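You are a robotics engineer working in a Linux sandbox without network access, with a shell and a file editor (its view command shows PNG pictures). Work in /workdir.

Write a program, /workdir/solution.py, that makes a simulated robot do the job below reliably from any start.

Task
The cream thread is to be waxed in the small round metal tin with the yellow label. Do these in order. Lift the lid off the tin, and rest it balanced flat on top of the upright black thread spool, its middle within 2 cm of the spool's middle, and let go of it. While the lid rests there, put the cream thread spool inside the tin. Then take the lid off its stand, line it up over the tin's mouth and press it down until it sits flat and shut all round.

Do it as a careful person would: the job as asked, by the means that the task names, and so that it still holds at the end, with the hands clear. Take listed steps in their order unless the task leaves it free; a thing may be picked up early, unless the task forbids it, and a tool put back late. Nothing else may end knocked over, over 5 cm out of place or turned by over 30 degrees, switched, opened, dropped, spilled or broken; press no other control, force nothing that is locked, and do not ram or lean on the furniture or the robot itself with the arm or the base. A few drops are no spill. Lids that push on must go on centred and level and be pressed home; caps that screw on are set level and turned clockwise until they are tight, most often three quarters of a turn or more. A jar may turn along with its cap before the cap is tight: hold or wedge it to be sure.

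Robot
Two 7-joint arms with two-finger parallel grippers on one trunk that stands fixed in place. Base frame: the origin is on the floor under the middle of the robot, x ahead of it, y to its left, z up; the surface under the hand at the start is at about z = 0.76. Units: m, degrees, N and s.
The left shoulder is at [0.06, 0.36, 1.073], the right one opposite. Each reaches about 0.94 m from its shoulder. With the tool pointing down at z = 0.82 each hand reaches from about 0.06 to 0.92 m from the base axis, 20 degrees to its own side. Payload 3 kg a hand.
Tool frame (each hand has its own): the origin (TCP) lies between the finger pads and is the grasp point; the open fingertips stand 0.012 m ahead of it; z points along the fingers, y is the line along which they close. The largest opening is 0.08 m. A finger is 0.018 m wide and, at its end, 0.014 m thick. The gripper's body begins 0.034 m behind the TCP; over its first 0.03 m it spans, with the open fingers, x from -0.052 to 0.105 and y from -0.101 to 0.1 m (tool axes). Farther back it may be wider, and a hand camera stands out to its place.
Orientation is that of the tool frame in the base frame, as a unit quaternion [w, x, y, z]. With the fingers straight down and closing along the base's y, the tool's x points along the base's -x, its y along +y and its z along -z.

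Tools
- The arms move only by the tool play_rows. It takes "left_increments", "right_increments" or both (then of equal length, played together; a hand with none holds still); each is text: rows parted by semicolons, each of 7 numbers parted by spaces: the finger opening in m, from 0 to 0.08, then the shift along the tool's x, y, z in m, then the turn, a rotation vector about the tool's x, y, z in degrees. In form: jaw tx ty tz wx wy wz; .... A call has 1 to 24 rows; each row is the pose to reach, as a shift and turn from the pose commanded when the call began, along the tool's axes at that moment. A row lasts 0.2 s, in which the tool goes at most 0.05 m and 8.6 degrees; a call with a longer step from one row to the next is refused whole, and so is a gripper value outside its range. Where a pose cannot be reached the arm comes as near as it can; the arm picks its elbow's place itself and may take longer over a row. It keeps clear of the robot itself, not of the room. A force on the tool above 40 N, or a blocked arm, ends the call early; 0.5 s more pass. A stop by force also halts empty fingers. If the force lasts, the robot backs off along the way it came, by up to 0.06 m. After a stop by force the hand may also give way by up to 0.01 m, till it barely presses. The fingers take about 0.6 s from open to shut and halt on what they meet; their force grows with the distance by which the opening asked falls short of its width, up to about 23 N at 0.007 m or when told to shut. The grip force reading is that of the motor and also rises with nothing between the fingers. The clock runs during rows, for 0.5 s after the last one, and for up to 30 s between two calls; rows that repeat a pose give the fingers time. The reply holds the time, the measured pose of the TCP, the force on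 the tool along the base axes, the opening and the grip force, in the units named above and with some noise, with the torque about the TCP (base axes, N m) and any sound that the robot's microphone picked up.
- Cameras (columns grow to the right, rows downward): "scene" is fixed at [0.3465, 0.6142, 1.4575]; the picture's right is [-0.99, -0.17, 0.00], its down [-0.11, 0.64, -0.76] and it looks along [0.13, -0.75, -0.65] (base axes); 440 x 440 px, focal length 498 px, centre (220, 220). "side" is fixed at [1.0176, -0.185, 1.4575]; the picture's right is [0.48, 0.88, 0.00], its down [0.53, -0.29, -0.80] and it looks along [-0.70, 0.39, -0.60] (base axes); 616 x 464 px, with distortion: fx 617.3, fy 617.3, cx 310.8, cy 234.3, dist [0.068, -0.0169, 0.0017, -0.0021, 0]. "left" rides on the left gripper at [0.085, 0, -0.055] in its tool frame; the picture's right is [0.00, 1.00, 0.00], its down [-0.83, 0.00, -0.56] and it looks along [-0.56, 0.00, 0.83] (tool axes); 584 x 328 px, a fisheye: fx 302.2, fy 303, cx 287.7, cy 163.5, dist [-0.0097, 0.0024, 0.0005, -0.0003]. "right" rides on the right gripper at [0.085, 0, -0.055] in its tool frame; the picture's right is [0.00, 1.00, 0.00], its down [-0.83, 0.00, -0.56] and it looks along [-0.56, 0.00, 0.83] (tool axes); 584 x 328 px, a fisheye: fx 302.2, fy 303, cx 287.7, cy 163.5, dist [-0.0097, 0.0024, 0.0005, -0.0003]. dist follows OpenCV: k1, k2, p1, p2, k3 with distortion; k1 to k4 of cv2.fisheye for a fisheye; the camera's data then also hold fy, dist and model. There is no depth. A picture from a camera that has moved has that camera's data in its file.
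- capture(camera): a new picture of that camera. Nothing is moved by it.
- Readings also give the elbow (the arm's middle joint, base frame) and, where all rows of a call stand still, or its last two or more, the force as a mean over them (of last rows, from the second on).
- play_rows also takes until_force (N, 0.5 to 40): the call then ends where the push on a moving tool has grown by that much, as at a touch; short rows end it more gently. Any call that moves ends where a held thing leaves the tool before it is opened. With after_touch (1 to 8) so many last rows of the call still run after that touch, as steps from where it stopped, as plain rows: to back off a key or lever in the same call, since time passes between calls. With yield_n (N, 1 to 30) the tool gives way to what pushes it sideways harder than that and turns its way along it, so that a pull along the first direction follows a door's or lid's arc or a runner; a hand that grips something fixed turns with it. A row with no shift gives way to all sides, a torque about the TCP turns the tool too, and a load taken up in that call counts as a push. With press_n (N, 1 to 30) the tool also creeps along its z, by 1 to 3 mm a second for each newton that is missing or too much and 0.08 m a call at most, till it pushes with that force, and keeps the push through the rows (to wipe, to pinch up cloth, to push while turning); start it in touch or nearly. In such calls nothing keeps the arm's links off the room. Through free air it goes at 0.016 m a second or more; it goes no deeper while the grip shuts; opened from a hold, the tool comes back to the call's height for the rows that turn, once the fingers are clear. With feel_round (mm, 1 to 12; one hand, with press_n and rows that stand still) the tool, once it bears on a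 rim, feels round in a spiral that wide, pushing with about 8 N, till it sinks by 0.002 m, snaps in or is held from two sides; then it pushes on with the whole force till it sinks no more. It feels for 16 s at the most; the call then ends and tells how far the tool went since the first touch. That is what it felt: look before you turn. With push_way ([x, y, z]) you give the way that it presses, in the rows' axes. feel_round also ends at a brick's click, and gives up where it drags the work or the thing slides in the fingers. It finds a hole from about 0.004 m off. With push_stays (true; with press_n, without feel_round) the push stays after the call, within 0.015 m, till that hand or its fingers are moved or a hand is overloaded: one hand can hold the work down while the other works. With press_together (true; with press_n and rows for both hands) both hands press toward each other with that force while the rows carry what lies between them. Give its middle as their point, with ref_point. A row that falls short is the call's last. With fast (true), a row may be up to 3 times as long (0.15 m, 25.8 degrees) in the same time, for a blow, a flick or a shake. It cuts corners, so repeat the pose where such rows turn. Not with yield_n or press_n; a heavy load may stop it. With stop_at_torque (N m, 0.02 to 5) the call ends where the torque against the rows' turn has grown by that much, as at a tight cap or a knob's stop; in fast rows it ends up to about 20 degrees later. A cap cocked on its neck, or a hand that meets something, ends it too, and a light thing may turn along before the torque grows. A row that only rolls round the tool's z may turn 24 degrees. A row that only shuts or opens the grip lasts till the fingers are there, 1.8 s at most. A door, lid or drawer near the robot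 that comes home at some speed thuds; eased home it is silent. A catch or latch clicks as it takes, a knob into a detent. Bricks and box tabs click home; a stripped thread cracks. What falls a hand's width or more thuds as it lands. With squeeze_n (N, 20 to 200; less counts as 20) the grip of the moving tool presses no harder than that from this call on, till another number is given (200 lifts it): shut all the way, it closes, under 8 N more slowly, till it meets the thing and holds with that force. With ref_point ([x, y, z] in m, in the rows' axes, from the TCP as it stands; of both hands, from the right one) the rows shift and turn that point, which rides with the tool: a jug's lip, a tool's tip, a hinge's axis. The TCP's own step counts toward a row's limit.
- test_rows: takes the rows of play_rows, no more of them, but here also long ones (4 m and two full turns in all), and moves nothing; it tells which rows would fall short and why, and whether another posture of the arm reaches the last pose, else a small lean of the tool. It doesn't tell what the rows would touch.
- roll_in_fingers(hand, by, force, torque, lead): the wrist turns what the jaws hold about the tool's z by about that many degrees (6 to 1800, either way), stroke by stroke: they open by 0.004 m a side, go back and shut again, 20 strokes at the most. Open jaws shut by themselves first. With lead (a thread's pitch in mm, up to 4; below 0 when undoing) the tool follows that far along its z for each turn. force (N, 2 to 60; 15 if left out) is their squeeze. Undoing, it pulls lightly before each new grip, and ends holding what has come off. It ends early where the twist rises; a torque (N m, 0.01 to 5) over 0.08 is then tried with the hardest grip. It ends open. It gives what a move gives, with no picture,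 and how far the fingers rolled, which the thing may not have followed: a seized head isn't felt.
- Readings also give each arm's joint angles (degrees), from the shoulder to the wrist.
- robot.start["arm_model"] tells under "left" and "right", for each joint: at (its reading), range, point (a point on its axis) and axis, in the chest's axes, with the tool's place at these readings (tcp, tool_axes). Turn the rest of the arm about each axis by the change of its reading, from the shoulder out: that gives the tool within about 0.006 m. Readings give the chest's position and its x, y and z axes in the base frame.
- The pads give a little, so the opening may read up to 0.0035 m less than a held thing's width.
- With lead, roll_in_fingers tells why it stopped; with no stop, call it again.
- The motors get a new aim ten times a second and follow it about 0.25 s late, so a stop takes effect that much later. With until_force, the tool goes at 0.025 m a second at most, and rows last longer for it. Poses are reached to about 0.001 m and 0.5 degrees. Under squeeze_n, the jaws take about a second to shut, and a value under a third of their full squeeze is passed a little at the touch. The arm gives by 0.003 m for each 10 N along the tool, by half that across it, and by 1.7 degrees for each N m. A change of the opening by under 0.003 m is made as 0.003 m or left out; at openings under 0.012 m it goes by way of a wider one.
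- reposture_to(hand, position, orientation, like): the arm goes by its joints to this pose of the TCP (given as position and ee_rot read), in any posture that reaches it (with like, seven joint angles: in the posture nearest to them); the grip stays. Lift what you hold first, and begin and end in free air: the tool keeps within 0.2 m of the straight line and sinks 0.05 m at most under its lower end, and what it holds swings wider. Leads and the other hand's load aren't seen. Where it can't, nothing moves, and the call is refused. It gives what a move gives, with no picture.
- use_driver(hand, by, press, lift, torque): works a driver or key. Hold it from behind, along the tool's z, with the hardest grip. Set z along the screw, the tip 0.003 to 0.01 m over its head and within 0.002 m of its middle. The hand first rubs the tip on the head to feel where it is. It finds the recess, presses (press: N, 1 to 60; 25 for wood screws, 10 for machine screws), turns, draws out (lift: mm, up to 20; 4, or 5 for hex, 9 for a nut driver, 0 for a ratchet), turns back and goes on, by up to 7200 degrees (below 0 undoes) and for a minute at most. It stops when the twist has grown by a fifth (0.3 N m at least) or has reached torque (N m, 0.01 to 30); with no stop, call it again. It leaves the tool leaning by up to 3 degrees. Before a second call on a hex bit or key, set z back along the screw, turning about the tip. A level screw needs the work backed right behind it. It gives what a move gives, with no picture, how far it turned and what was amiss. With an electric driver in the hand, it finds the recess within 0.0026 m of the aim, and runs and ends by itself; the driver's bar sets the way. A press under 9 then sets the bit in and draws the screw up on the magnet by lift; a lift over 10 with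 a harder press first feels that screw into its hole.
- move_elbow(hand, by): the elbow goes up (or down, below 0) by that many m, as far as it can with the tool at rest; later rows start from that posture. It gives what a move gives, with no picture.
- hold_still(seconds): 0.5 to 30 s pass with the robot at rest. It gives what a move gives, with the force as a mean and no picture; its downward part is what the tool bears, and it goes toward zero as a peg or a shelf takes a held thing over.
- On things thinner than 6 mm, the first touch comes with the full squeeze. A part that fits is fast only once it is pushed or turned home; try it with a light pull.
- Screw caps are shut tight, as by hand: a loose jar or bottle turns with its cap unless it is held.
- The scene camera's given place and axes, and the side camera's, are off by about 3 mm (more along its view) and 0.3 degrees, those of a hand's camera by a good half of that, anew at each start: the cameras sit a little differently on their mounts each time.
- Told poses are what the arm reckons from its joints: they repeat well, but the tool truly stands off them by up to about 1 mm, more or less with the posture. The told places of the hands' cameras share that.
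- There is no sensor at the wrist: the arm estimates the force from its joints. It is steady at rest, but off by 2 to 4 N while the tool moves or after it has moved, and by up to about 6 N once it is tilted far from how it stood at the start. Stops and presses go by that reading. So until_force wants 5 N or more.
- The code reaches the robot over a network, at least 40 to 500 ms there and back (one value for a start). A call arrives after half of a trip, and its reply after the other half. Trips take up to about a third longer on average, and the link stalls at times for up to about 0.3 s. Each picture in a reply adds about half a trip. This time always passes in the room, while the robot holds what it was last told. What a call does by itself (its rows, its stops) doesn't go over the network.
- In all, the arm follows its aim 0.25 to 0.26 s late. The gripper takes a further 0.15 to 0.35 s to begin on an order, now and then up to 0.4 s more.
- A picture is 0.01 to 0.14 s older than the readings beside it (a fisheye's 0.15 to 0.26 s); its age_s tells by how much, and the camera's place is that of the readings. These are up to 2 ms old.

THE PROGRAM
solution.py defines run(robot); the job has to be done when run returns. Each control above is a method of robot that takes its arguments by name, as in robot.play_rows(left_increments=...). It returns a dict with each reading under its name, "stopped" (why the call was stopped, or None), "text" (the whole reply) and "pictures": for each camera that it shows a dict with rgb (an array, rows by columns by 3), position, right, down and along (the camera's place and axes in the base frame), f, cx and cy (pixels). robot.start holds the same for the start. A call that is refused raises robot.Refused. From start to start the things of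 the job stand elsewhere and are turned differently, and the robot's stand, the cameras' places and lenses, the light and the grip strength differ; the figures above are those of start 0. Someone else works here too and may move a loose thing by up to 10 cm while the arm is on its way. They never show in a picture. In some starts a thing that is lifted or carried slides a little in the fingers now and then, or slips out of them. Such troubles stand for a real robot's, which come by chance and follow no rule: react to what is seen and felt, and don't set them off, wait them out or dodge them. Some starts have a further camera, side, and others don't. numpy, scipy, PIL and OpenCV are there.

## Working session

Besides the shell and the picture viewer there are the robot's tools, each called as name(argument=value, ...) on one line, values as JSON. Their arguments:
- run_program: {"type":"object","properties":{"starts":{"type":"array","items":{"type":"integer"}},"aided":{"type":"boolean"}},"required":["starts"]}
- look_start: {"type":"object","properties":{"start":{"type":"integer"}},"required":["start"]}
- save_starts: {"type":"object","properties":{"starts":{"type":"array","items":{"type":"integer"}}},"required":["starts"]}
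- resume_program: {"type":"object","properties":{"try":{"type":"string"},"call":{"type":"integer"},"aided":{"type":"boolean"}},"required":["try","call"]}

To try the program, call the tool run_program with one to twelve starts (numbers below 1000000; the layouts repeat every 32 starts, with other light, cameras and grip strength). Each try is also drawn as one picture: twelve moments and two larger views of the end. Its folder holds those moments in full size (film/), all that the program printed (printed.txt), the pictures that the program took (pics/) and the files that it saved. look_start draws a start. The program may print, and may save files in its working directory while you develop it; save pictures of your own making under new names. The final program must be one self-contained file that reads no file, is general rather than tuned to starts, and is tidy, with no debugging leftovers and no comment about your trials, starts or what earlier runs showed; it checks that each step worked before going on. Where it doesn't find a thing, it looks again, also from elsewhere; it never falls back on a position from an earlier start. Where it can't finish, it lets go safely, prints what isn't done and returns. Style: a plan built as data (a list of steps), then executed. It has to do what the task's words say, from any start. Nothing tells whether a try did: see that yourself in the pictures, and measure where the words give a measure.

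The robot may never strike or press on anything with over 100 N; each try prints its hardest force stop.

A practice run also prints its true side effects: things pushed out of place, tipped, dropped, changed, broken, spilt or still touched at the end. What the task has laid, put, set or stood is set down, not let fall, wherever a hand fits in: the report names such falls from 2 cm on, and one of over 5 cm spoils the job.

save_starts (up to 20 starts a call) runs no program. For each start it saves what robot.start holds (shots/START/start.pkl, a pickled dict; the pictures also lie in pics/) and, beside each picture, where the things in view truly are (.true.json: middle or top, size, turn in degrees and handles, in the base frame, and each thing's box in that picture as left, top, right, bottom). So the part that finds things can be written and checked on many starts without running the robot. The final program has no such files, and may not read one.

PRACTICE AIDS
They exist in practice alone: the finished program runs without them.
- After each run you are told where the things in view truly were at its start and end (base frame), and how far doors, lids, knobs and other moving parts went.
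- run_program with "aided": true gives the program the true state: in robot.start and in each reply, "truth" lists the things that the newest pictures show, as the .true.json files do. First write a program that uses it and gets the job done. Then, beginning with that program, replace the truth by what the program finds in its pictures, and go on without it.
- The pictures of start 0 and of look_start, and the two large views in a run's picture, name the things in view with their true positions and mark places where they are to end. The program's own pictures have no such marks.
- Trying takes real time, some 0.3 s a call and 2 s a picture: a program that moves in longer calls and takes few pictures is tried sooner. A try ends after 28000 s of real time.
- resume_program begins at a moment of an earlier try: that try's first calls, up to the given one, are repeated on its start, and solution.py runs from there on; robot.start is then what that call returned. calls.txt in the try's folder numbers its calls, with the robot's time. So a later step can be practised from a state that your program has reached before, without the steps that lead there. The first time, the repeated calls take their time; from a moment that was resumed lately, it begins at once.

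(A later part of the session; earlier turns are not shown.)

```bash
mkdir -p /workdir/src && cd /workdir
cat > src/a_head.py <<'E'
"""Wax the cream thread: lid onto the black spool, cream spool into the tin, lid pressed back on."""
import itertools
from collections import namedtuple

import cv2
import numpy as np
from scipy.optimize import least_squares
from scipy.spatial.transform import Rotation

# Sizes of the things, in m.
TABLE = 0.76
TIN_R, TIN_H = 0.036, 0.071
LID_R, LID_H, DOT_R = 0.0355, 0.0035, 0.0105
SPOOL_R, SPOOL_H = 0.014, 0.043
SHUT_H = 0.0754
CLUTTER_H = 0.042

# Sizes of the gripper, in m.
OPEN, TIP, FINGER_HALF = 0.08, 0.012, 0.009
HANDS = ('left', 'right')
UP = np.array([0.0, 0.0, 1.0])

Cylinder = namedtuple('Cylinder', 'xy radius top')


class Setback(Exception):
    """A step did not work as it should have."""


def at(xy, z):
    return np.array([xy[0], xy[1], z])


def heading(degrees):
    return np.array([np.cos(np.radians(degrees)), np.sin(np.radians(degrees)), 0.0])


def bearing(vector):
    return np.degrees(np.arctan2(vector[1], vector[0]))


def distance(a, b):
    return float(np.hypot(a[0] - b[0], a[1] - b[1]))


def orientation(azimuth, lean=0.0, camera_ahead=False):
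    """Fingers leaning from straight down toward the azimuth; the camera trails unless it is put ahead."""
    turn = Rotation.from_euler('ZY', [azimuth, -lean], degrees=True).as_matrix()
    return turn @ np.diag([1.0, -1.0, -1.0] if camera_ahead else [-1.0, 1.0, -1.0])


def pinch_pose(xy, tip_z, rot):
    """The TCP's place that puts the lowest pads over xy and the fingers' lowest edge at tip_z."""
    slope = rot[2, 0]
    pad = rot @ [-np.clip(slope / 0.17, -1, 1) * 0.0055, 0.0, 0.0085]
    return at(np.asarray(xy)[:2] - pad[:2], tip_z - TIP * rot[2, 2] + FINGER_HALF * abs(slope))


def tip_height(position, rot):
    return position[2] + TIP * rot[2, 2] - FINGER_HALF * abs(rot[2, 0])

E
cat > src/b_arm.py <<'E'

# ---------------------------------------------------------------- arm geometry

def box_points(*spans):
    axes = [np.linspace(low, high, 2 + int((high - low) / 0.012)) for low, high in spans]
    return np.array(list(itertools.product(*axes)))


HAND_BODY = np.vstack([box_points((-0.032, 0.032), (-0.1, 0.1), (-0.1, -0.036)),
                       box_points((-0.052, -0.032), (-0.02, 0.02), (-0.075, -0.036)),
                       box_points((0.032, 0.105), (-0.016, 0.016), (-0.08, -0.04))])


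def hand_points(position, rot, jaw):
    """Points that outline the gripper with its fingers and camera."""
    fingers = [(x, side * (jaw / 2 + share * thick), z) for side in (-1, 1) for share in (0, 0.5, 1)
               for x in (-FINGER_HALF, FINGER_HALF)
               for z, thick in ((TIP, 0.014), (0.0, 0.016), (-0.012, 0.021), (-0.024, 0.026))]
    return position + np.vstack([HAND_BODY, fingers]) @ rot.T


def clearance(points, cylinders, radii=0.0):
    """The least distance from the points (or balls) to upright cylinders; below zero if they overlap."""
    least = 1.0
    for xy, radius, top in cylinders:
        beside = np.hypot(*(points[:, :2] - xy).T) - radius
        above = points[:, 2] - top
        gap = np.where((beside > 0) & (above > 0), np.hypot(beside, above), np.maximum(beside, above))
        least = min(least, float(np.min(gap - radii)))
    return least


class Arm:
    """Kinematics and rough shape of one arm, from the robot's own model."""

    EASY = np.radians([0, 0, 0, 115, 0, 60, -45])

    def __init__(self, start, name):
        model, chest = start['arm_model'][name], np.array(start['chest position'])
        self.zero, self.limits = np.radians(model['at']), np.radians(model['range'])
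        self.points, self.tcp = np.array(model['point']) + chest, np.array(model['tcp']) + chest
        self.axes = np.array(model['axis']) / np.linalg.norm(model['axis'], axis=1)[:, None]
        self.rot = Rotation.from_matrix(np.array(model['tool_axes']).T).as_matrix()
        self.base = self.points[0]

    def forward(self, q):
        rot, shift, points, axes = np.eye(3), np.zeros(3), [], []
        turns = Rotation.from_rotvec(self.axes * (q - self.zero)[:, None]).as_matrix()
        for point, axis, turn in zip(self.points, self.axes, turns):
            points.append(rot @ point + shift)
            axes.append(rot @ axis)
            shift, rot = shift + rot @ (point - turn @ point), rot @ turn
        return rot @ self.tcp + shift, rot @ self.rot, np.array(points), np.array(axes)

    def solve(self, position, rot, q):
        """Joint angles near q that give the pose, or None."""
        middle, half = self.limits.mean(1), np.diff(self.limits).ravel() / 2
        for k in range(40):
            tcp, now, points, axes = self.forward(q)
            error = np.r_[position - tcp, 0.3 * Rotation.from_matrix(rot @ now.T).as_rotvec()]
            if k > 8 and np.linalg.norm(error) < 3e-4:
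                return q
            jacobian = np.vstack([np.cross(axes, tcp - points).T, 0.3 * axes.T])
            inverse = jacobian.T @ np.linalg.inv(jacobian @ jacobian.T + 1e-4 * np.eye(6))
            ease = -0.3 * ((q - middle) / half) ** 5 * (k < 30)
            step = inverse @ error + (np.eye(7) - inverse @ jacobian) @ ease
            q = np.clip(q + step * min(1.0, 0.5 / (np.abs(step).max() + 1e-9)), *self.limits.T)
        return None

    def slack(self, q):
        """Degrees to the nearest joint limit; a nearly straight elbow counts as a limit."""
        return np.degrees(min(np.min(q - self.limits[:, 0]), np.min(self.limits[:, 1] - q), q[3] - 0.6))

    def strain(self, q):
        return 0.03 * np.degrees(np.abs(q - self.EASY)[[0, 1, 2, 4, 6]]).sum() + max(0.0, 25 - self.slack(q))

    def posture(self, position, rot):
        """The easiest posture that reaches the pose with the elbow up, or None."""
        wrist = position - 0.207 * rot[:, 2] - self.base
        if np.linalg.norm(wrist) > 0.81:
            return None
        seeds = [self.EASY + np.radians([-bearing(wrist), 0, 0, 0, swing, 0, roll])
                 for swing, roll in ((0, 0), (-60, -70), (60, 70), (-60, 70), (60, -70))]
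        found = [self.solve(position, rot, seed) for seed in seeds]
        found = [q for q in found if q is not None and self.slack(q) > 5 and self.forward(q)[2][3, 2] > 1.05]
        return min(found, key=self.strain, default=None)

    def balls(self, q):
        """Centres and radii of balls that cover the arm from the shoulder to the gripper's flange."""
        tcp, rot, points, axes = self.forward(q)
        shoulder, elbow, wrist, plate = points[1], points[3], points[4], points[4] + 0.08 * axes[5]
        links = [(shoulder, elbow, 0.09), (elbow, wrist, 0.075), ((elbow + wrist) / 2 + 0.06 * axes[5], plate, 0.055),
                 (tcp - 0.13 * rot[:, 2], tcp - 0.25 * rot[:, 2], 0.055)]
        centres = np.vstack([np.linspace(a, b, 6) for a, b, _ in links])
        return centres, np.repeat([radius for _, _, radius in links], 6)


def between(balls, others):
    gaps = np.linalg.norm(balls[0][:, None] - others[0][None], axis=2)
    return float(np.min(gaps - balls[1][:, None] - others[1][None]))

E
cat > dev/plantest.py <<'E'
import sys,time,pickle
exec(open('src/a_head.py').read()+open('src/b_arm.py').read())
st=pickle.load(open('shots/0/start.pkl','rb'))
arms={h:Arm(st,h) for h in HANDS}
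np.set_printoptions(precision=3,suppress=True,linewidth=150)
def cands(tin,others):
    out=[]
    for holder,puller in (HANDS,HANDS[::-1]):
        for az in range(-135,136,15):
            u=heading(az); Rh=orientation(az,63,True); ph=at(tin,0.821)-0.008*u
            Rl=orientation(az+180,42); pl=pinch_pose(tin,0.8315,Rl)
            qh=arms[holder].posture(ph,Rh)
            if qh is None: continue
            ql=arms[puller].posture(pl,Rl)
            if ql is None: continue
            bh,bl=arms[holder].balls(qh),arms[puller].balls(ql)
            pole=[Cylinder(np.zeros(2),0.035,2.0)]
            out.append((holder,az,round(arms[holder].slack(qh)),round(arms[puller].slack(ql)),round(arms[holder].strain(qh)),round(arms[puller].strain(ql)),
               'arm %.3f pole %.3f low %.3f'%(between(bh,bl),min(clearance(b[0],pole,b[1]) for b in (bh,bl)),min((b[0][:,2]-b[1]).min() for b in (bh,bl))),np.degrees(qh).round(),np.degrees(ql).round()))
    return out
for tin in [(0.36,-0.011),(0.277,-0.112),(0.704,-0.08),(0.659,-0.178)]:
    t=time.time(); c=cands(np.array(tin),[]); print(tin,time.time()-t)
    for x in c: print('  ',*x)
E
python dev/plantest.py
```

```text
(0.36, -0.011) 1.2042076587677002
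   left -135 46 15 6 23 arm 0.085 pole 0.010 low 0.825 [ 21.  30.  10. 128.  63.  66.  25.] [ -47.  -40.  111.  147.  149.   25. -110.]
   left -120 38 9 6 27 arm 0.093 pole 0.155 low 0.825 [ 20.  26.  12. 136.  80.  59.  22.] [  63.   11.  -12.  144.  155.   18. -161.]
   left -105 32 29 7 9 arm 0.094 pole 0.177 low 0.825 [ 22.  22.  12. 142.  99.  55.  17.] [  39.   10.   10.  145.  131.   21. -155.]
   left -90 27 27 7 8 arm 0.097 pole 0.185 low 0.825 [ 27.  20.  11. 147. 120.  52.  12.] [  39.   10.    7.  147.  108.   28. -146.]
   left -75 21 28 11 7 arm 0.094 pole 0.169 low 0.825 [ 38.  17.   4. 150. 143.  52.   7.] [   3.   14.   40.  146.   84.   28. -143.]
   left -30 17 41 16 6 arm 0.092 pole 0.095 low 0.825 [  60.   17.   -1.  151. -147.   52.   -7.] [  -0.   23.   37.  133.   32.   51. -139.]
   left -15 25 47 7 5 arm 0.094 pole 0.055 low 0.825 [  37.   21.   25.  149. -127.   61.  -17.] [   1.   27.   37.  127.   20.   59. -141.]
   left 0 31 52 7 5 arm 0.075 pole 0.040 low 0.825 [  55.   22.   12.  143. -106.   62.  -18.] [   4.   30.   37.  122.   10.   66. -145.]
   left 15 37 57 6 6 arm 0.046 pole 0.064 low 0.825 [ 63.  25.   7. 137. -87.  65. -21.] [   8.   33.   35.  117.    2.   73. -151.]
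   left 30 44 54 6 6 arm 0.018 pole 0.066 low 0.825 [ 71.  28.  -1. 130. -70.  69. -23.] [   9.   36.   39.  113.   -9.   79. -155.]
   left 45 53 48 5 7 arm -0.020 pole 0.070 low 0.825 [ 70.  33.   0. 121. -56.  76. -24.] [  10.   39.   42.  110.  -18.   84. -161.]
   left 60 62 42 5 7 arm -0.060 pole 0.069 low 0.825 [ 69.  37.  -1. 112. -44.  84. -24.] [  10.   41.   46.  110.  -28.   87. -167.]
   left 75 57 35 5 8 arm -0.095 pole 0.079 low 0.825 [ 66.  42.  -0. 103. -34.  92. -21.] [   9.   42.   50.  112.  -38.   89. -174.]
   left 90 53 30 5 9 arm -0.089 pole 0.095 low 0.825 [ 63.  46.  -0.  95. -25.  99. -17.] [   7.   44.   56.  115.  -49.   91. -179.]
   left 105 50 19 5 19 arm 0.002 pole -0.069 low 0.825 [ 58.  49.   0.  88. -15. 104. -12.] [-47. -79. 103. 121.  43.  77. 100.]
   left 120 48 23 5 14 arm 0.014 pole -0.077 low 0.825 [ 54.  51.  -0.  84.  -6. 108.  -5.] [-41. -76. 104. 128.  42.  64.  91.]
   left 135 48 27 5 11 arm 0.015 pole -0.069 low 0.825 [ 49.  51.   0.  84.   4. 108.   3.] [-41. -60. 109. 137.  26.  43.  92.]
   right -135 41 17 6 20 arm 0.007 pole -0.044 low 0.825 [ 16.  58.  40.  88. -19. 109.  22.] [134.  52. -67. 134.  14.  42. 102.]
   right -120 40 15 6 23 arm -0.033 pole -0.059 low 0.825 [ 20.  59.  42.  88. -29. 113.  15.] [132.  61. -69. 126.  25.  58. 104.]
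   right -105 41 7 6 26 arm -0.107 pole 0.137 low 0.825 [ 23.  58.  43.  91. -39. 114.   8.] [  50.   27.   12.  118.  -34.   73. -202.]
   right -90 40 14 7 19 arm -0.111 pole 0.143 low 0.825 [ 20.  59.  50.  96. -52. 116.   3.] [  48.   29.   11.  113.  -26.   78. -195.]
   right -75 36 21 8 12 arm 0.032 pole -0.061 low 0.825 [-67. -58. 128. 110.   1.  79. -48.] [  46.   31.   10.  109.  -17.   81. -188.]
   right -60 38 27 8 7 arm 0.076 pole -0.069 low 0.825 [-55. -61. 122. 120.   1.  65. -56.] [  48.   32.    6.  107.   -7.   83. -182.]
   right -45 40 35 8 6 arm 0.091 pole -0.053 low 0.825 [-53. -53. 124. 129. -16.  51. -50.] [  43.   32.    7.  107.   -0.   83. -174.]
   right -30 35 42 7 6 arm 0.110 pole -0.047 low 0.825 [-44. -56. 118. 139. -20.  35. -53.] [  41.   31.    6.  109.    9.   80. -167.]
   right -15 26 48 8 6 arm 0.112 pole -0.024 low 0.807 [-32. -72. 117. 148.   8.  14. -77.] [  39.   29.    5.  113.   17.   76. -161.]
   right 0 19 55 14 6 arm 0.112 pole 0.007 low 0.799 [-32. -75. 119. 155.  10.  -7. -83.] [  36.   27.    6.  118.   25.   71. -154.]
   right 75 23 31 9 7 arm 0.104 pole 0.188 low 0.825 [ -4.  22.  40. 151. 139.  45.  -3.] [  36.   13.    9.  143.   89.   34. -142.]
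   right 90 26 30 7 8 arm 0.099 pole 0.172 low 0.825 [  3.  21.  31. 148. 116.  47.   8.] [  44.   12.    5.  144.  109.   27. -145.]
   right 105 30 31 6 9 arm 0.095 pole 0.136 low 0.825 [  1.  24.  30. 144.  93.  49.  16.] [  51.   12.    0.  143.  132.   21. -152.]
   right 120 36 23 6 15 arm 0.112 pole 0.217 low 0.825 [  2.  27.  27. 138.  73.  54.  23.] [ -41.   60.   71.  146. -141.   32.   80.]
   right 135 43 24 6 15 arm 0.112 pole 0.174 low 0.825 [  2.  31.  27. 131.  55.  60.  28.] [ -39.   59.   74.  150. -139.   46.   95.]
(0.277, -0.112) 1.2228939533233643
   left -105 35 6 8 28 arm 0.091 pole 0.144 low 0.825 [ 39.  24.  15. 139. 118.  48.  14.] [  37.   -6.   10.  168.  136.   28. -160.]
   left -90 23 6 11 27 arm 0.093 pole 0.099 low 0.825 [ 53.  21.   4. 143. 141.  49.  10.] [  38.   -5.    4.  168.  113.   33. -155.]
   left -45 16 15 18 16 arm 0.095 pole 0.027 low 0.825 [  72.   21.   -0.  143. -148.   49.   -9.] [  27.    1.    7.  159.   60.   49. -154.]
   left -30 33 19 8 11 arm 0.097 pole -0.013 low 0.825 [  69.   22.    6.  141. -127.   54.  -17.] [  20.    4.   13.  155.   47.   54. -156.]
   left -15 38 24 7 7 arm 0.091 pole -0.015 low 0.825 [  78.   25.    1.  136. -105.   57.  -21.] [  16.    7.   19.  150.   34.   58. -158.]
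   left 0 44 28 7 6 arm 0.069 pole -0.001 low 0.825 [ 83.  28.  -1. 130. -86.  62. -24.] [  13.   10.   24.  146.   23.   61. -160.]
   left 15 52 31 6 5 arm 0.042 pole -0.007 low 0.825 [ 83.  32.   0. 122. -71.  69. -27.] [  12.   13.   27.  143.   12.   65. -163.]
   left 30 61 34 6 5 arm 0.009 pole -0.008 low 0.825 [ 83.  37.   0. 113. -57.  77. -28.] [  12.   15.   31.  140.    3.   68. -167.]
   left 45 57 35 6 6 arm -0.028 pole 0.002 low 0.825 [ 82.  42.   0. 103. -46.  86. -27.] [  11.   16.   35.  139.   -7.   70. -171.]
   left 60 52 35 5 6 arm -0.069 pole 0.009 low 0.825 [ 80.  47.  -0.  93. -35.  95. -25.] [   9.   18.   42.  139.  -17.   71. -174.]
   left 75 47 31 5 7 arm -0.080 pole 0.022 low 0.825 [ 76.  52.   0.  82. -26. 104. -20.] [   6.   19.   48.  140.  -26.   72. -178.]
   left 90 39 27 5 8 arm -0.113 pole 0.041 low 0.825 [ 73.  57.   0.  74. -17. 111. -14.] [   0.   20.   57.  142.  -37.   73. -182.]
   left 105 33 20 5 17 arm -0.025 pole -0.068 low 0.825 [ 68.  60.  -0.  68.  -7. 115.  -6.] [-25. -79. 102. 145.  50.  76.  97.]
   left 120 33 22 5 14 arm -0.026 pole -0.051 low 0.825 [ 64.  60.   0.  67.   4. 116.   3.] [-21. -69. 104. 152.  44.  58.  94.]
   left 135 37 18 6 18 arm 0.015 pole -0.044 low 0.825 [ 59.  58.   0.  72.  13. 112.  12.] [-11. -80. 106. 156.  59.  57.  76.]
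   right -135 53 12 5 26 arm 0.001 pole -0.094 low 0.825 [  5.  42.  42. 121. -17.  93.  21.] [138.  59. -66. 118.  20.  59. 107.]
   right -120 53 5 6 29 arm -0.075 pole 0.064 low 0.825 [  7.  44.  46. 121. -27.  97.  19.] [  63.   32.   13.  109.  -36.   77. -204.]
   right -105 52 13 6 21 arm -0.089 pole 0.082 low 0.825 [  8.  46.  50. 122. -37. 101.  16.] [  61.   36.   14.  103.  -28.   82. -196.]
   right -90 49 20 6 13 arm -0.096 pole 0.093 low 0.825 [ 11.  45.  52. 125. -46. 102.  11.] [  59.   38.   13.   99.  -19.   86. -189.]
   right -75 38 26 7 8 arm 0.012 pole -0.045 low 0.825 [-54. -44. 126. 136.  -2.  70. -39.] [  61.   39.    7.   96.   -9.   88. -183.]
   right -60 31 34 6 7 arm 0.069 pole -0.045 low 0.825 [-37. -52. 119. 143.   2.  59. -50.] [  61.   39.    4.   96.    1.   87. -175.]
   right -45 23 43 8 7 arm 0.101 pole -0.019 low 0.825 [-30. -50. 117. 151.  -6.  46. -50.] [  54.   38.    8.   98.    7.   85. -166.]
   right -30 17 51 16 7 arm 0.112 pole -0.013 low 0.789 [ -6. -81. 121. 157.  44.  42. -90.] [  52.   36.    7.  102.   15.   80. -158.]
   right -15 12 57 23 7 arm 0.112 pole -0.015 low 0.774 [   1.  -83.  128.  162.   59.   29. -102.] [  49.   33.    8.  108.   23.   74. -152.]
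   right 0 9 59 27 7 arm 0.111 pole 0.031 low 0.758 [  -1.  -80.  139.  165.   83.   11. -123.] [  47.   29.    9.  115.   32.   67. -146.]
   right 90 6 37 25 9 arm 0.099 pole 0.067 low 0.825 [  1.  10.  22. 168. 112.  58.   2.] [  65.   17.    2.  136.  127.   19. -147.]
   right 105 11 27 19 12 arm 0.112 pole 0.149 low 0.825 [  4.  12.  17. 163.  92.  59.   7.] [ -19.   59.   68.  138. -137.   28.   80.]
   right 120 17 26 13 13 arm 0.112 pole 0.106 low 0.825 [ 19.  14.   2. 157.  76.  64.  10.] [ -19.   60.   72.  142. -137.   44.   93.]
   right 135 24 14 6 24 arm 0.097 pole 0.068 low 0.825 [ 12.  18.   9. 150.  60.  66.  13.] [ -15.   60.   75.  144. -132.   58.  105.]
(0.704, -0.08) 0.5988221168518066
   left -105 32 45 8 5 arm 0.112 pole 0.238 low 0.825 [12. 65. 18. 67. 57. 60. 59.] [-25.  54.  50. 108.   5.  15. -76.]
   left -90 40 56 8 5 arm 0.112 pole 0.239 low 0.825 [ 9. 59. 23. 80. 69. 42. 54.] [   1.   43.   19.   97.   47.   40. -112.]
   left -75 41 51 8 5 arm 0.112 pole 0.240 low 0.825 [ 6. 58. 32. 86. 84. 25. 45.] [  -1.   48.   21.   89.   35.   52. -115.]
   left -60 41 43 9 5 arm 0.106 pole 0.221 low 0.825 [ 26.  51.   9.  87. 123.  27.  34.] [  -1.   53.   21.   78.   26.   66. -120.]
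   left -45 11 28 23 5 arm 0.091 pole 0.202 low 0.825 [ 37.  51.  -2.  86. 153.  22.  23.] [   2.   61.   20.   63.   18.   81. -126.]
   right 60 53 21 7 9 arm 0.112 pole 0.240 low 0.825 [  1.  43.  19. 105. 111.  33.  29.] [  5.  72.  41.  55.   3.  65. -99.]
   right 75 54 30 7 5 arm 0.112 pole 0.240 low 0.825 [  2.  45.  15. 101.  90.  44.  39.] [ -5.  69.  49.  73.  -5.  46. -85.]
   right 90 50 31 7 5 arm 0.112 pole 0.240 low 0.825 [ 1. 49. 13. 93. 72. 56. 45.] [ -9.  68.  52.  84. -13.  29. -67.]
   right 105 43 33 7 4 arm 0.112 pole 0.240 low 0.825 [ 2. 56. 11. 81. 59. 70. 48.] [ -9.  66.  49.  90. -24.  15. -44.]
   right 120 28 36 7 5 arm 0.112 pole 0.233 low 0.825 [ 3. 65. 10. 63. 48. 86. 50.] [ 13.  52.  27.  93.  34.   3. -69.]
(0.659, -0.178) 0.6953964233398438
   left -105 31 58 8 6 arm 0.112 pole 0.228 low 0.825 [20. 66. 20. 65. 59. 52. 61.] [   1.   30.   11.  116.   69.   34. -124.]
   left -90 38 63 8 5 arm 0.112 pole 0.229 low 0.825 [17. 61. 26. 77. 72. 34. 55.] [   2.   33.    8.  111.   57.   46. -126.]
   left -75 37 63 9 5 arm 0.112 pole 0.231 low 0.825 [14. 62. 37. 79. 88. 15. 42.] [   2.   36.    6.  104.   47.   57. -130.]
   left -60 31 58 9 5 arm 0.102 pole 0.193 low 0.825 [ 37.  55.   6.  79. 133.  20.  32.] [   2.   41.    5.   95.   38.   68. -135.]
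   left -30 18 41 15 5 arm 0.054 pole 0.193 low 0.825 [  37.   55.    5.   79. -146.   20.  -31.] [  -2.   52.   15.   76.   14.   87. -144.]
   left -15 44 31 7 6 arm 0.025 pole 0.164 low 0.825 [  49.   55.   -8.   80. -116.   26.  -41.] [   0.   57.   17.   66.    5.   96. -151.]
   left 0 42 23 6 8 arm -0.003 pole 0.155 low 0.825 [ 51.  57.  -5.  79. -96.  39. -51.] [   7.   61.   12.   57.    0.  103. -163.]
   left 15 36 18 6 13 arm -0.026 pole 0.144 low 0.825 [ 53.  61.  -3.  70. -81.  54. -57.] [   8.   63.   16.   53.  -11.  107. -173.]
   left 30 19 20 13 12 arm -0.027 pole 0.106 low 0.825 [ 67.  74. -27.  54. -43.  61. -67.] [   9.   63.   19.   55.  -21.  107. -183.]
   right 60 54 16 7 14 arm 0.112 pole 0.230 low 0.825 [ -1.  34.   9. 119. 110.  46.  26.] [ 13.  76.  45.  51.  -2.  61. -92.]
   right 75 60 26 6 5 arm 0.112 pole 0.238 low 0.825 [  0.  37.   5. 114.  91.  55.  33.] [  5.  73.  51.  69. -10.  41. -76.]
   right 90 58 29 6 5 arm 0.112 pole 0.240 low 0.825 [  0.  41.   2. 106.  75.  65.  36.] [  2.  70.  51.  79. -18.  25. -57.]
   right 105 52 32 6 5 arm 0.112 pole 0.240 low 0.825 [ 0. 47.  1. 95. 62. 76. 38.] [  4.  67.  45.  84. -28.  12. -33.]
   right 120 45 34 6 4 arm 0.112 pole 0.211 low 0.825 [ 0. 54.  2. 81. 50. 88. 39.] [ 27.  54.  21.  88.  25.   1. -51.]
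   right 135 30 28 6 4 arm 0.106 pole 0.187 low 0.825 [  0.  63.   4.  64.  39. 101.  38.] [ 40.  53.   4.  90.  10.  -5. -15.]
```

```bash
cd /workdir && cat > src/c_hand.py <<'E'

# ---------------------------------------------------------------- moving

class Hand:
    """One arm with its gripper. It keeps the commanded pose, since rows are counted from there."""

    def __init__(self, robot, name, readings):
        self.robot, self.name, self.readings = robot, name, readings
        self.arm = Arm(robot.start, name)
        self.side = 1 if name == 'left' else -1
        self.jaw, self.heard = OPEN, ''
        self.adopt_pose()

    def read(self, key):
        return np.array(self.readings[f'{self.name}_{key}'])

    @property
    def gap(self):
        return float(self.read('finger_gap'))

    @property
    def joints(self):
        return np.radians(self.read('joint angles'))

    def adopt_pose(self):
        self.position = self.read('position')
        self.rot = Rotation.from_quat(np.roll(self.read('ee_rot'), -1)).as_matrix()

    def note(self, reply):
        self.readings.update(reply)
        self.heard += ' '.join(line for line in reply['text'].splitlines() if 'heard' in line)
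        return reply['stopped']

    def move(self, position=None, rot=None, jaw=None, pace=0.04, dwell=0, **options):
        """Goes straight to a pose, at most `pace` a row. Returns why it stopped early, or None."""
        position = self.position if position is None else np.asarray(position, float)
        rot = self.rot if rot is None else rot
        self.jaw = self.jaw if jaw is None else jaw
        while True:
            shift = self.rot.T @ (position - self.position)
            turn = Rotation.from_matrix(self.rot.T @ rot).as_rotvec(degrees=True)
            count = int(np.ceil(max(1, np.linalg.norm(shift) / pace - 1e-6, np.linalg.norm(turn) / 8)))
            shares = np.minimum(np.arange(1, count + dwell + 1) / count, 1)[:24]
            rows = '; '.join(' '.join(f'{v:.5f}' for v in (self.jaw, *(s * shift), *(s * turn))) for s in shares)
            stopped = self.note(self.robot.play_rows(**{f'{self.name}_increments': rows}, **options))
            if stopped:
                self.adopt_pose()
                return stopped
            self.position = self.position + self.rot @ (shares[-1] * shift)
            self.rot = self.rot @ Rotation.from_rotvec(shares[-1] * turn, degrees=True).as_matrix()
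            if shares[-1] == 1:
                return None

    def go(self, position=None, rot=None, **options):
        """A move that has to arrive."""
        stopped = self.move(position, rot, **options)
        if stopped:
            raise Setback(f'the {self.name} hand was stopped: {stopped}')
        if np.linalg.norm(self.read('position') - self.position) > 0.006:
            self.adopt_pose()
            raise Setback(f'the {self.name} hand fell short of its place')

    def rise(self, height, **options):
        if self.position[2] < height - 0.002:
            self.go(at(self.position, height), **options)

    def land(self, position, sideways=0.0015):
        """Comes down on a place from just above, and anew while the arm settles too far off it."""
        for _ in range(6):
            self.go(position + 0.004 * UP)
            self.go(position)
            miss = self.read('position') - position
            if abs(miss[2]) < 0.00035 and np.hypot(*miss[:2]) < sideways:
                return

    def touch(self, depth):
        """Feels down by at most `depth`. Returns the height of the fingertips at the touch, or None."""
        stopped = self.move(self.position - depth * UP, pace=0.002, until_force=5)
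        return tip_height(self.read('position'), self.rot) if stopped else None

    def set_jaw(self, jaw, **options):
        self.move(jaw=jaw, dwell=3, **options)
        return self.gap

    def swing(self, position, rot, q):
        """Goes by the joints to a pose in free air."""
        quaternion = np.roll(Rotation.from_matrix(rot).as_quat(), 1)
        try:
            stopped = self.note(self.robot.reposture_to(hand=self.name, position=position.tolist(),
                                                        orientation=quaternion.tolist(), like=np.degrees(q).tolist()))
        except self.robot.Refused as refusal:
            raise Setback(f'the {self.name} arm cannot swing there: {refusal}')
        self.adopt_pose()
        if stopped or np.linalg.norm(self.position - position) > 0.01:
            raise Setback(f'the {self.name} arm did not get there: {stopped}')

    def picture(self):
        return self.robot.capture(camera=self.name)['pictures'][self.name]

E
cat > dev/x1.py <<'E'
POLE=Cylinder(np.zeros(2),0.035,2.0)
np.set_printoptions(precision=4,suppress=True,linewidth=200)
class X:
    def __init__(s,robot):
        s.robot=robot; s.rd=dict(robot.start); s.h={n:Hand(robot,n,s.rd) for n in HANDS}; s.known={}
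        s.absorb(robot.start['truth'])
    def absorb(s,truth):
        sp=[]
        for t in truth:
            if t['name']=='lid': s.lid=t
            if t['name']=='small wax polish tin': s.tin=t
            if t['name']=='thread spool': sp.append(t)
        if not s.known: s.known={k:np.array(t['centre'][:2]) for k,t in enumerate(sp)}
    def see(s,h):
        r=s.robot.capture(camera=h.name); s.absorb(r['truth']); return r['pictures'][h.name]
    def rep(s,tag,h):
        s.see(h); print('  %-10s t=%.0f'%(tag,s.rd['clock']),'tin',s.tin['centre'],s.tin['tilt'],'lid',s.lid['centre'],s.lid['tilt'],s.lid['foot_top_z'],'tip %.4f'%tip_height(h.read('position'),h.rot),'F',h.read('force'),'gap',h.gap,h.heard); h.heard=''
    @property
    def T(s): return np.array(s.tin['centre'][:2])
    def park(s,h):
        h.rise(0.95); p=np.array([0.33,h.side*0.5,1.08]); R=orientation(0); h.swing(p,R,h.arm.posture(p,R))
    def vplan(s,tin):
        obs=[Cylinder(xy,SPOOL_R,TABLE+SPOOL_H) for xy in s.known.values()]; out=[]
        for holder,puller in ((s.h['left'],s.h['right']),(s.h['right'],s.h['left'])):
            for az in range(-120,121,15):
                u=heading(az); Rh=orientation(az,63,True); ph=at(tin,0.821)-0.008*u
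                Rl=orientation(az+180,42); pl=pinch_pose(tin,0.8315,Rl)
                room=min(clearance(hand_points(ph-b*u,Rh,OPEN),obs) for b in (0,0.025,0.05))
                if room<0.003: continue
                qh=holder.arm.posture(ph,Rh)
                if qh is None: continue
                ql=puller.arm.posture(pl,Rl)
                if ql is None: continue
                bh,bl=holder.arm.balls(qh),puller.arm.balls(ql)
                c=min(between(bh,bl),*(clearance(b[0],[POLE],b[1]) for b in (bh,bl)))
                if c<0.03: continue
                out.append((holder.arm.strain(qh)+puller.arm.strain(ql)+200*max(0,0.08-c)+2000*max(0,0.008-room)+20*max(0,-u[0]),holder,puller,az,Rh,Rl,qh,ql,room))
        return min(out,key=lambda o:o[0])
    def pop(s,verbose=True):
        tin=s.T; c,H,L,az,Rh,Rl,qh,ql,room=s.vplan(tin); u=heading(az); print('V',H.name,az,'cost %.0f room %.3f'%(c,room))
        s.park(L); H.rise(0.95)
        ph=at(tin,0.821)-0.008*u; pre=ph-0.05*u+0.12*UP
        H.swing(pre,Rh,H.arm.solve(pre,Rh,qh)); H.go(ph-0.05*u+0.015*UP,Rh,jaw=OPEN); s.see(H); tin=s.T; ph=at(tin,0.821)-0.008*u
        H.go(ph-0.03*u); H.go(ph,pace=0.01); H.set_jaw(0); s.rep('held',H); tin=s.T
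        pl=pinch_pose(tin,0.8315,Rl); pre=pl+0.08*u+0.09*UP
        L.swing(pre,Rl,L.arm.solve(pre,Rl,ql)); L.go(pl+0.02*u+0.02*UP,Rl,jaw=0.045); L.go(pl+0.012*UP); z=L.touch(0.014); s.rep('touch',L)
        L.go(L.position+0.005*UP); L.set_jaw(OPEN); L.land(pinch_pose(tin,z-0.0038,Rl)); s.rep('landed',L); L.set_jaw(0); s.rep('pinched',L)
        for k in range(4):
            r=L.move(L.position+0.0015*UP,dwell=2); s.rep('pull',L)
        L.go(L.position-0.003*UP); L.set_jaw(OPEN); s.rep('open',L)
        L.go(L.position+0.015*UP); L.go(L.position+0.08*u+0.07*UP); H.set_jaw(OPEN); H.go(H.position-0.05*u,pace=0.02); s.rep('free',H); s.park(H)
        return L
    def upright(s,L,xy):
        p=at(xy,0.93); best=[]
        for lean in (0,15,25):
            for az in ((0,-30,30) if lean==0 else (bearing(p-L.arm.base),)):
                R=orientation(az,lean); q=L.arm.posture(at(xy,0.82),R)
                if q is not None and L.arm.solve(p,R,q) is not None: best.append((L.arm.strain(q)+lean,R,L.arm.solve(p,R,q)))
        _,R,q=min(best,key=lambda b:b[0]); L.rise(0.92); L.swing(p,R,q); L.go(p,R); return R
    def pick(s,L,tip):
        s.see(L); xy=np.array(s.lid['centre'][:2]); L.go(pinch_pose(xy,tip+0.02,L.rot),jaw=OPEN); L.land(pinch_pose(xy,tip,L.rot)); L.set_jaw(0,squeeze_n=20); s.rep('regrip',L)
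def run(robot):
    x=X(robot); L=x.pop(); x.upright(L,x.T); x.pick(L,0.8320); L.go(L.position+0.012*UP); out=[]
    for k in range(6):
        for d in ([0,0,.02],[0,L.side*.09,0],[0,-L.side*.09,0],[0,0,-.02]):
            r=L.move(L.position+d,pace=0.02); x.see(L)
            out.append('%.0f:%s/%d'%(x.rd['clock'],','.join('%.0f'%v for v in (x.lid['centre']-L.read('position'))*1000),x.lid['tilt']))
            if r or L.gap<0.06: print(' '.join(out),'LOST'); return
    print(' '.join(out))
E
cat > xb.sh <<'E'
cat src/a_head.py src/b_arm.py src/c_hand.py "$@" > solution.py
E
cat > last.sh <<'E'
n=$(ls -d runs/* | tail -1 | sed 's/runs\///;s/_.*//'); for d in runs/${n}_*; do echo "== $d"; cut -c1-${1:-220} $d/printed.txt; done
E
sh xb.sh dev/x1.py
```

```text
(no output)
```

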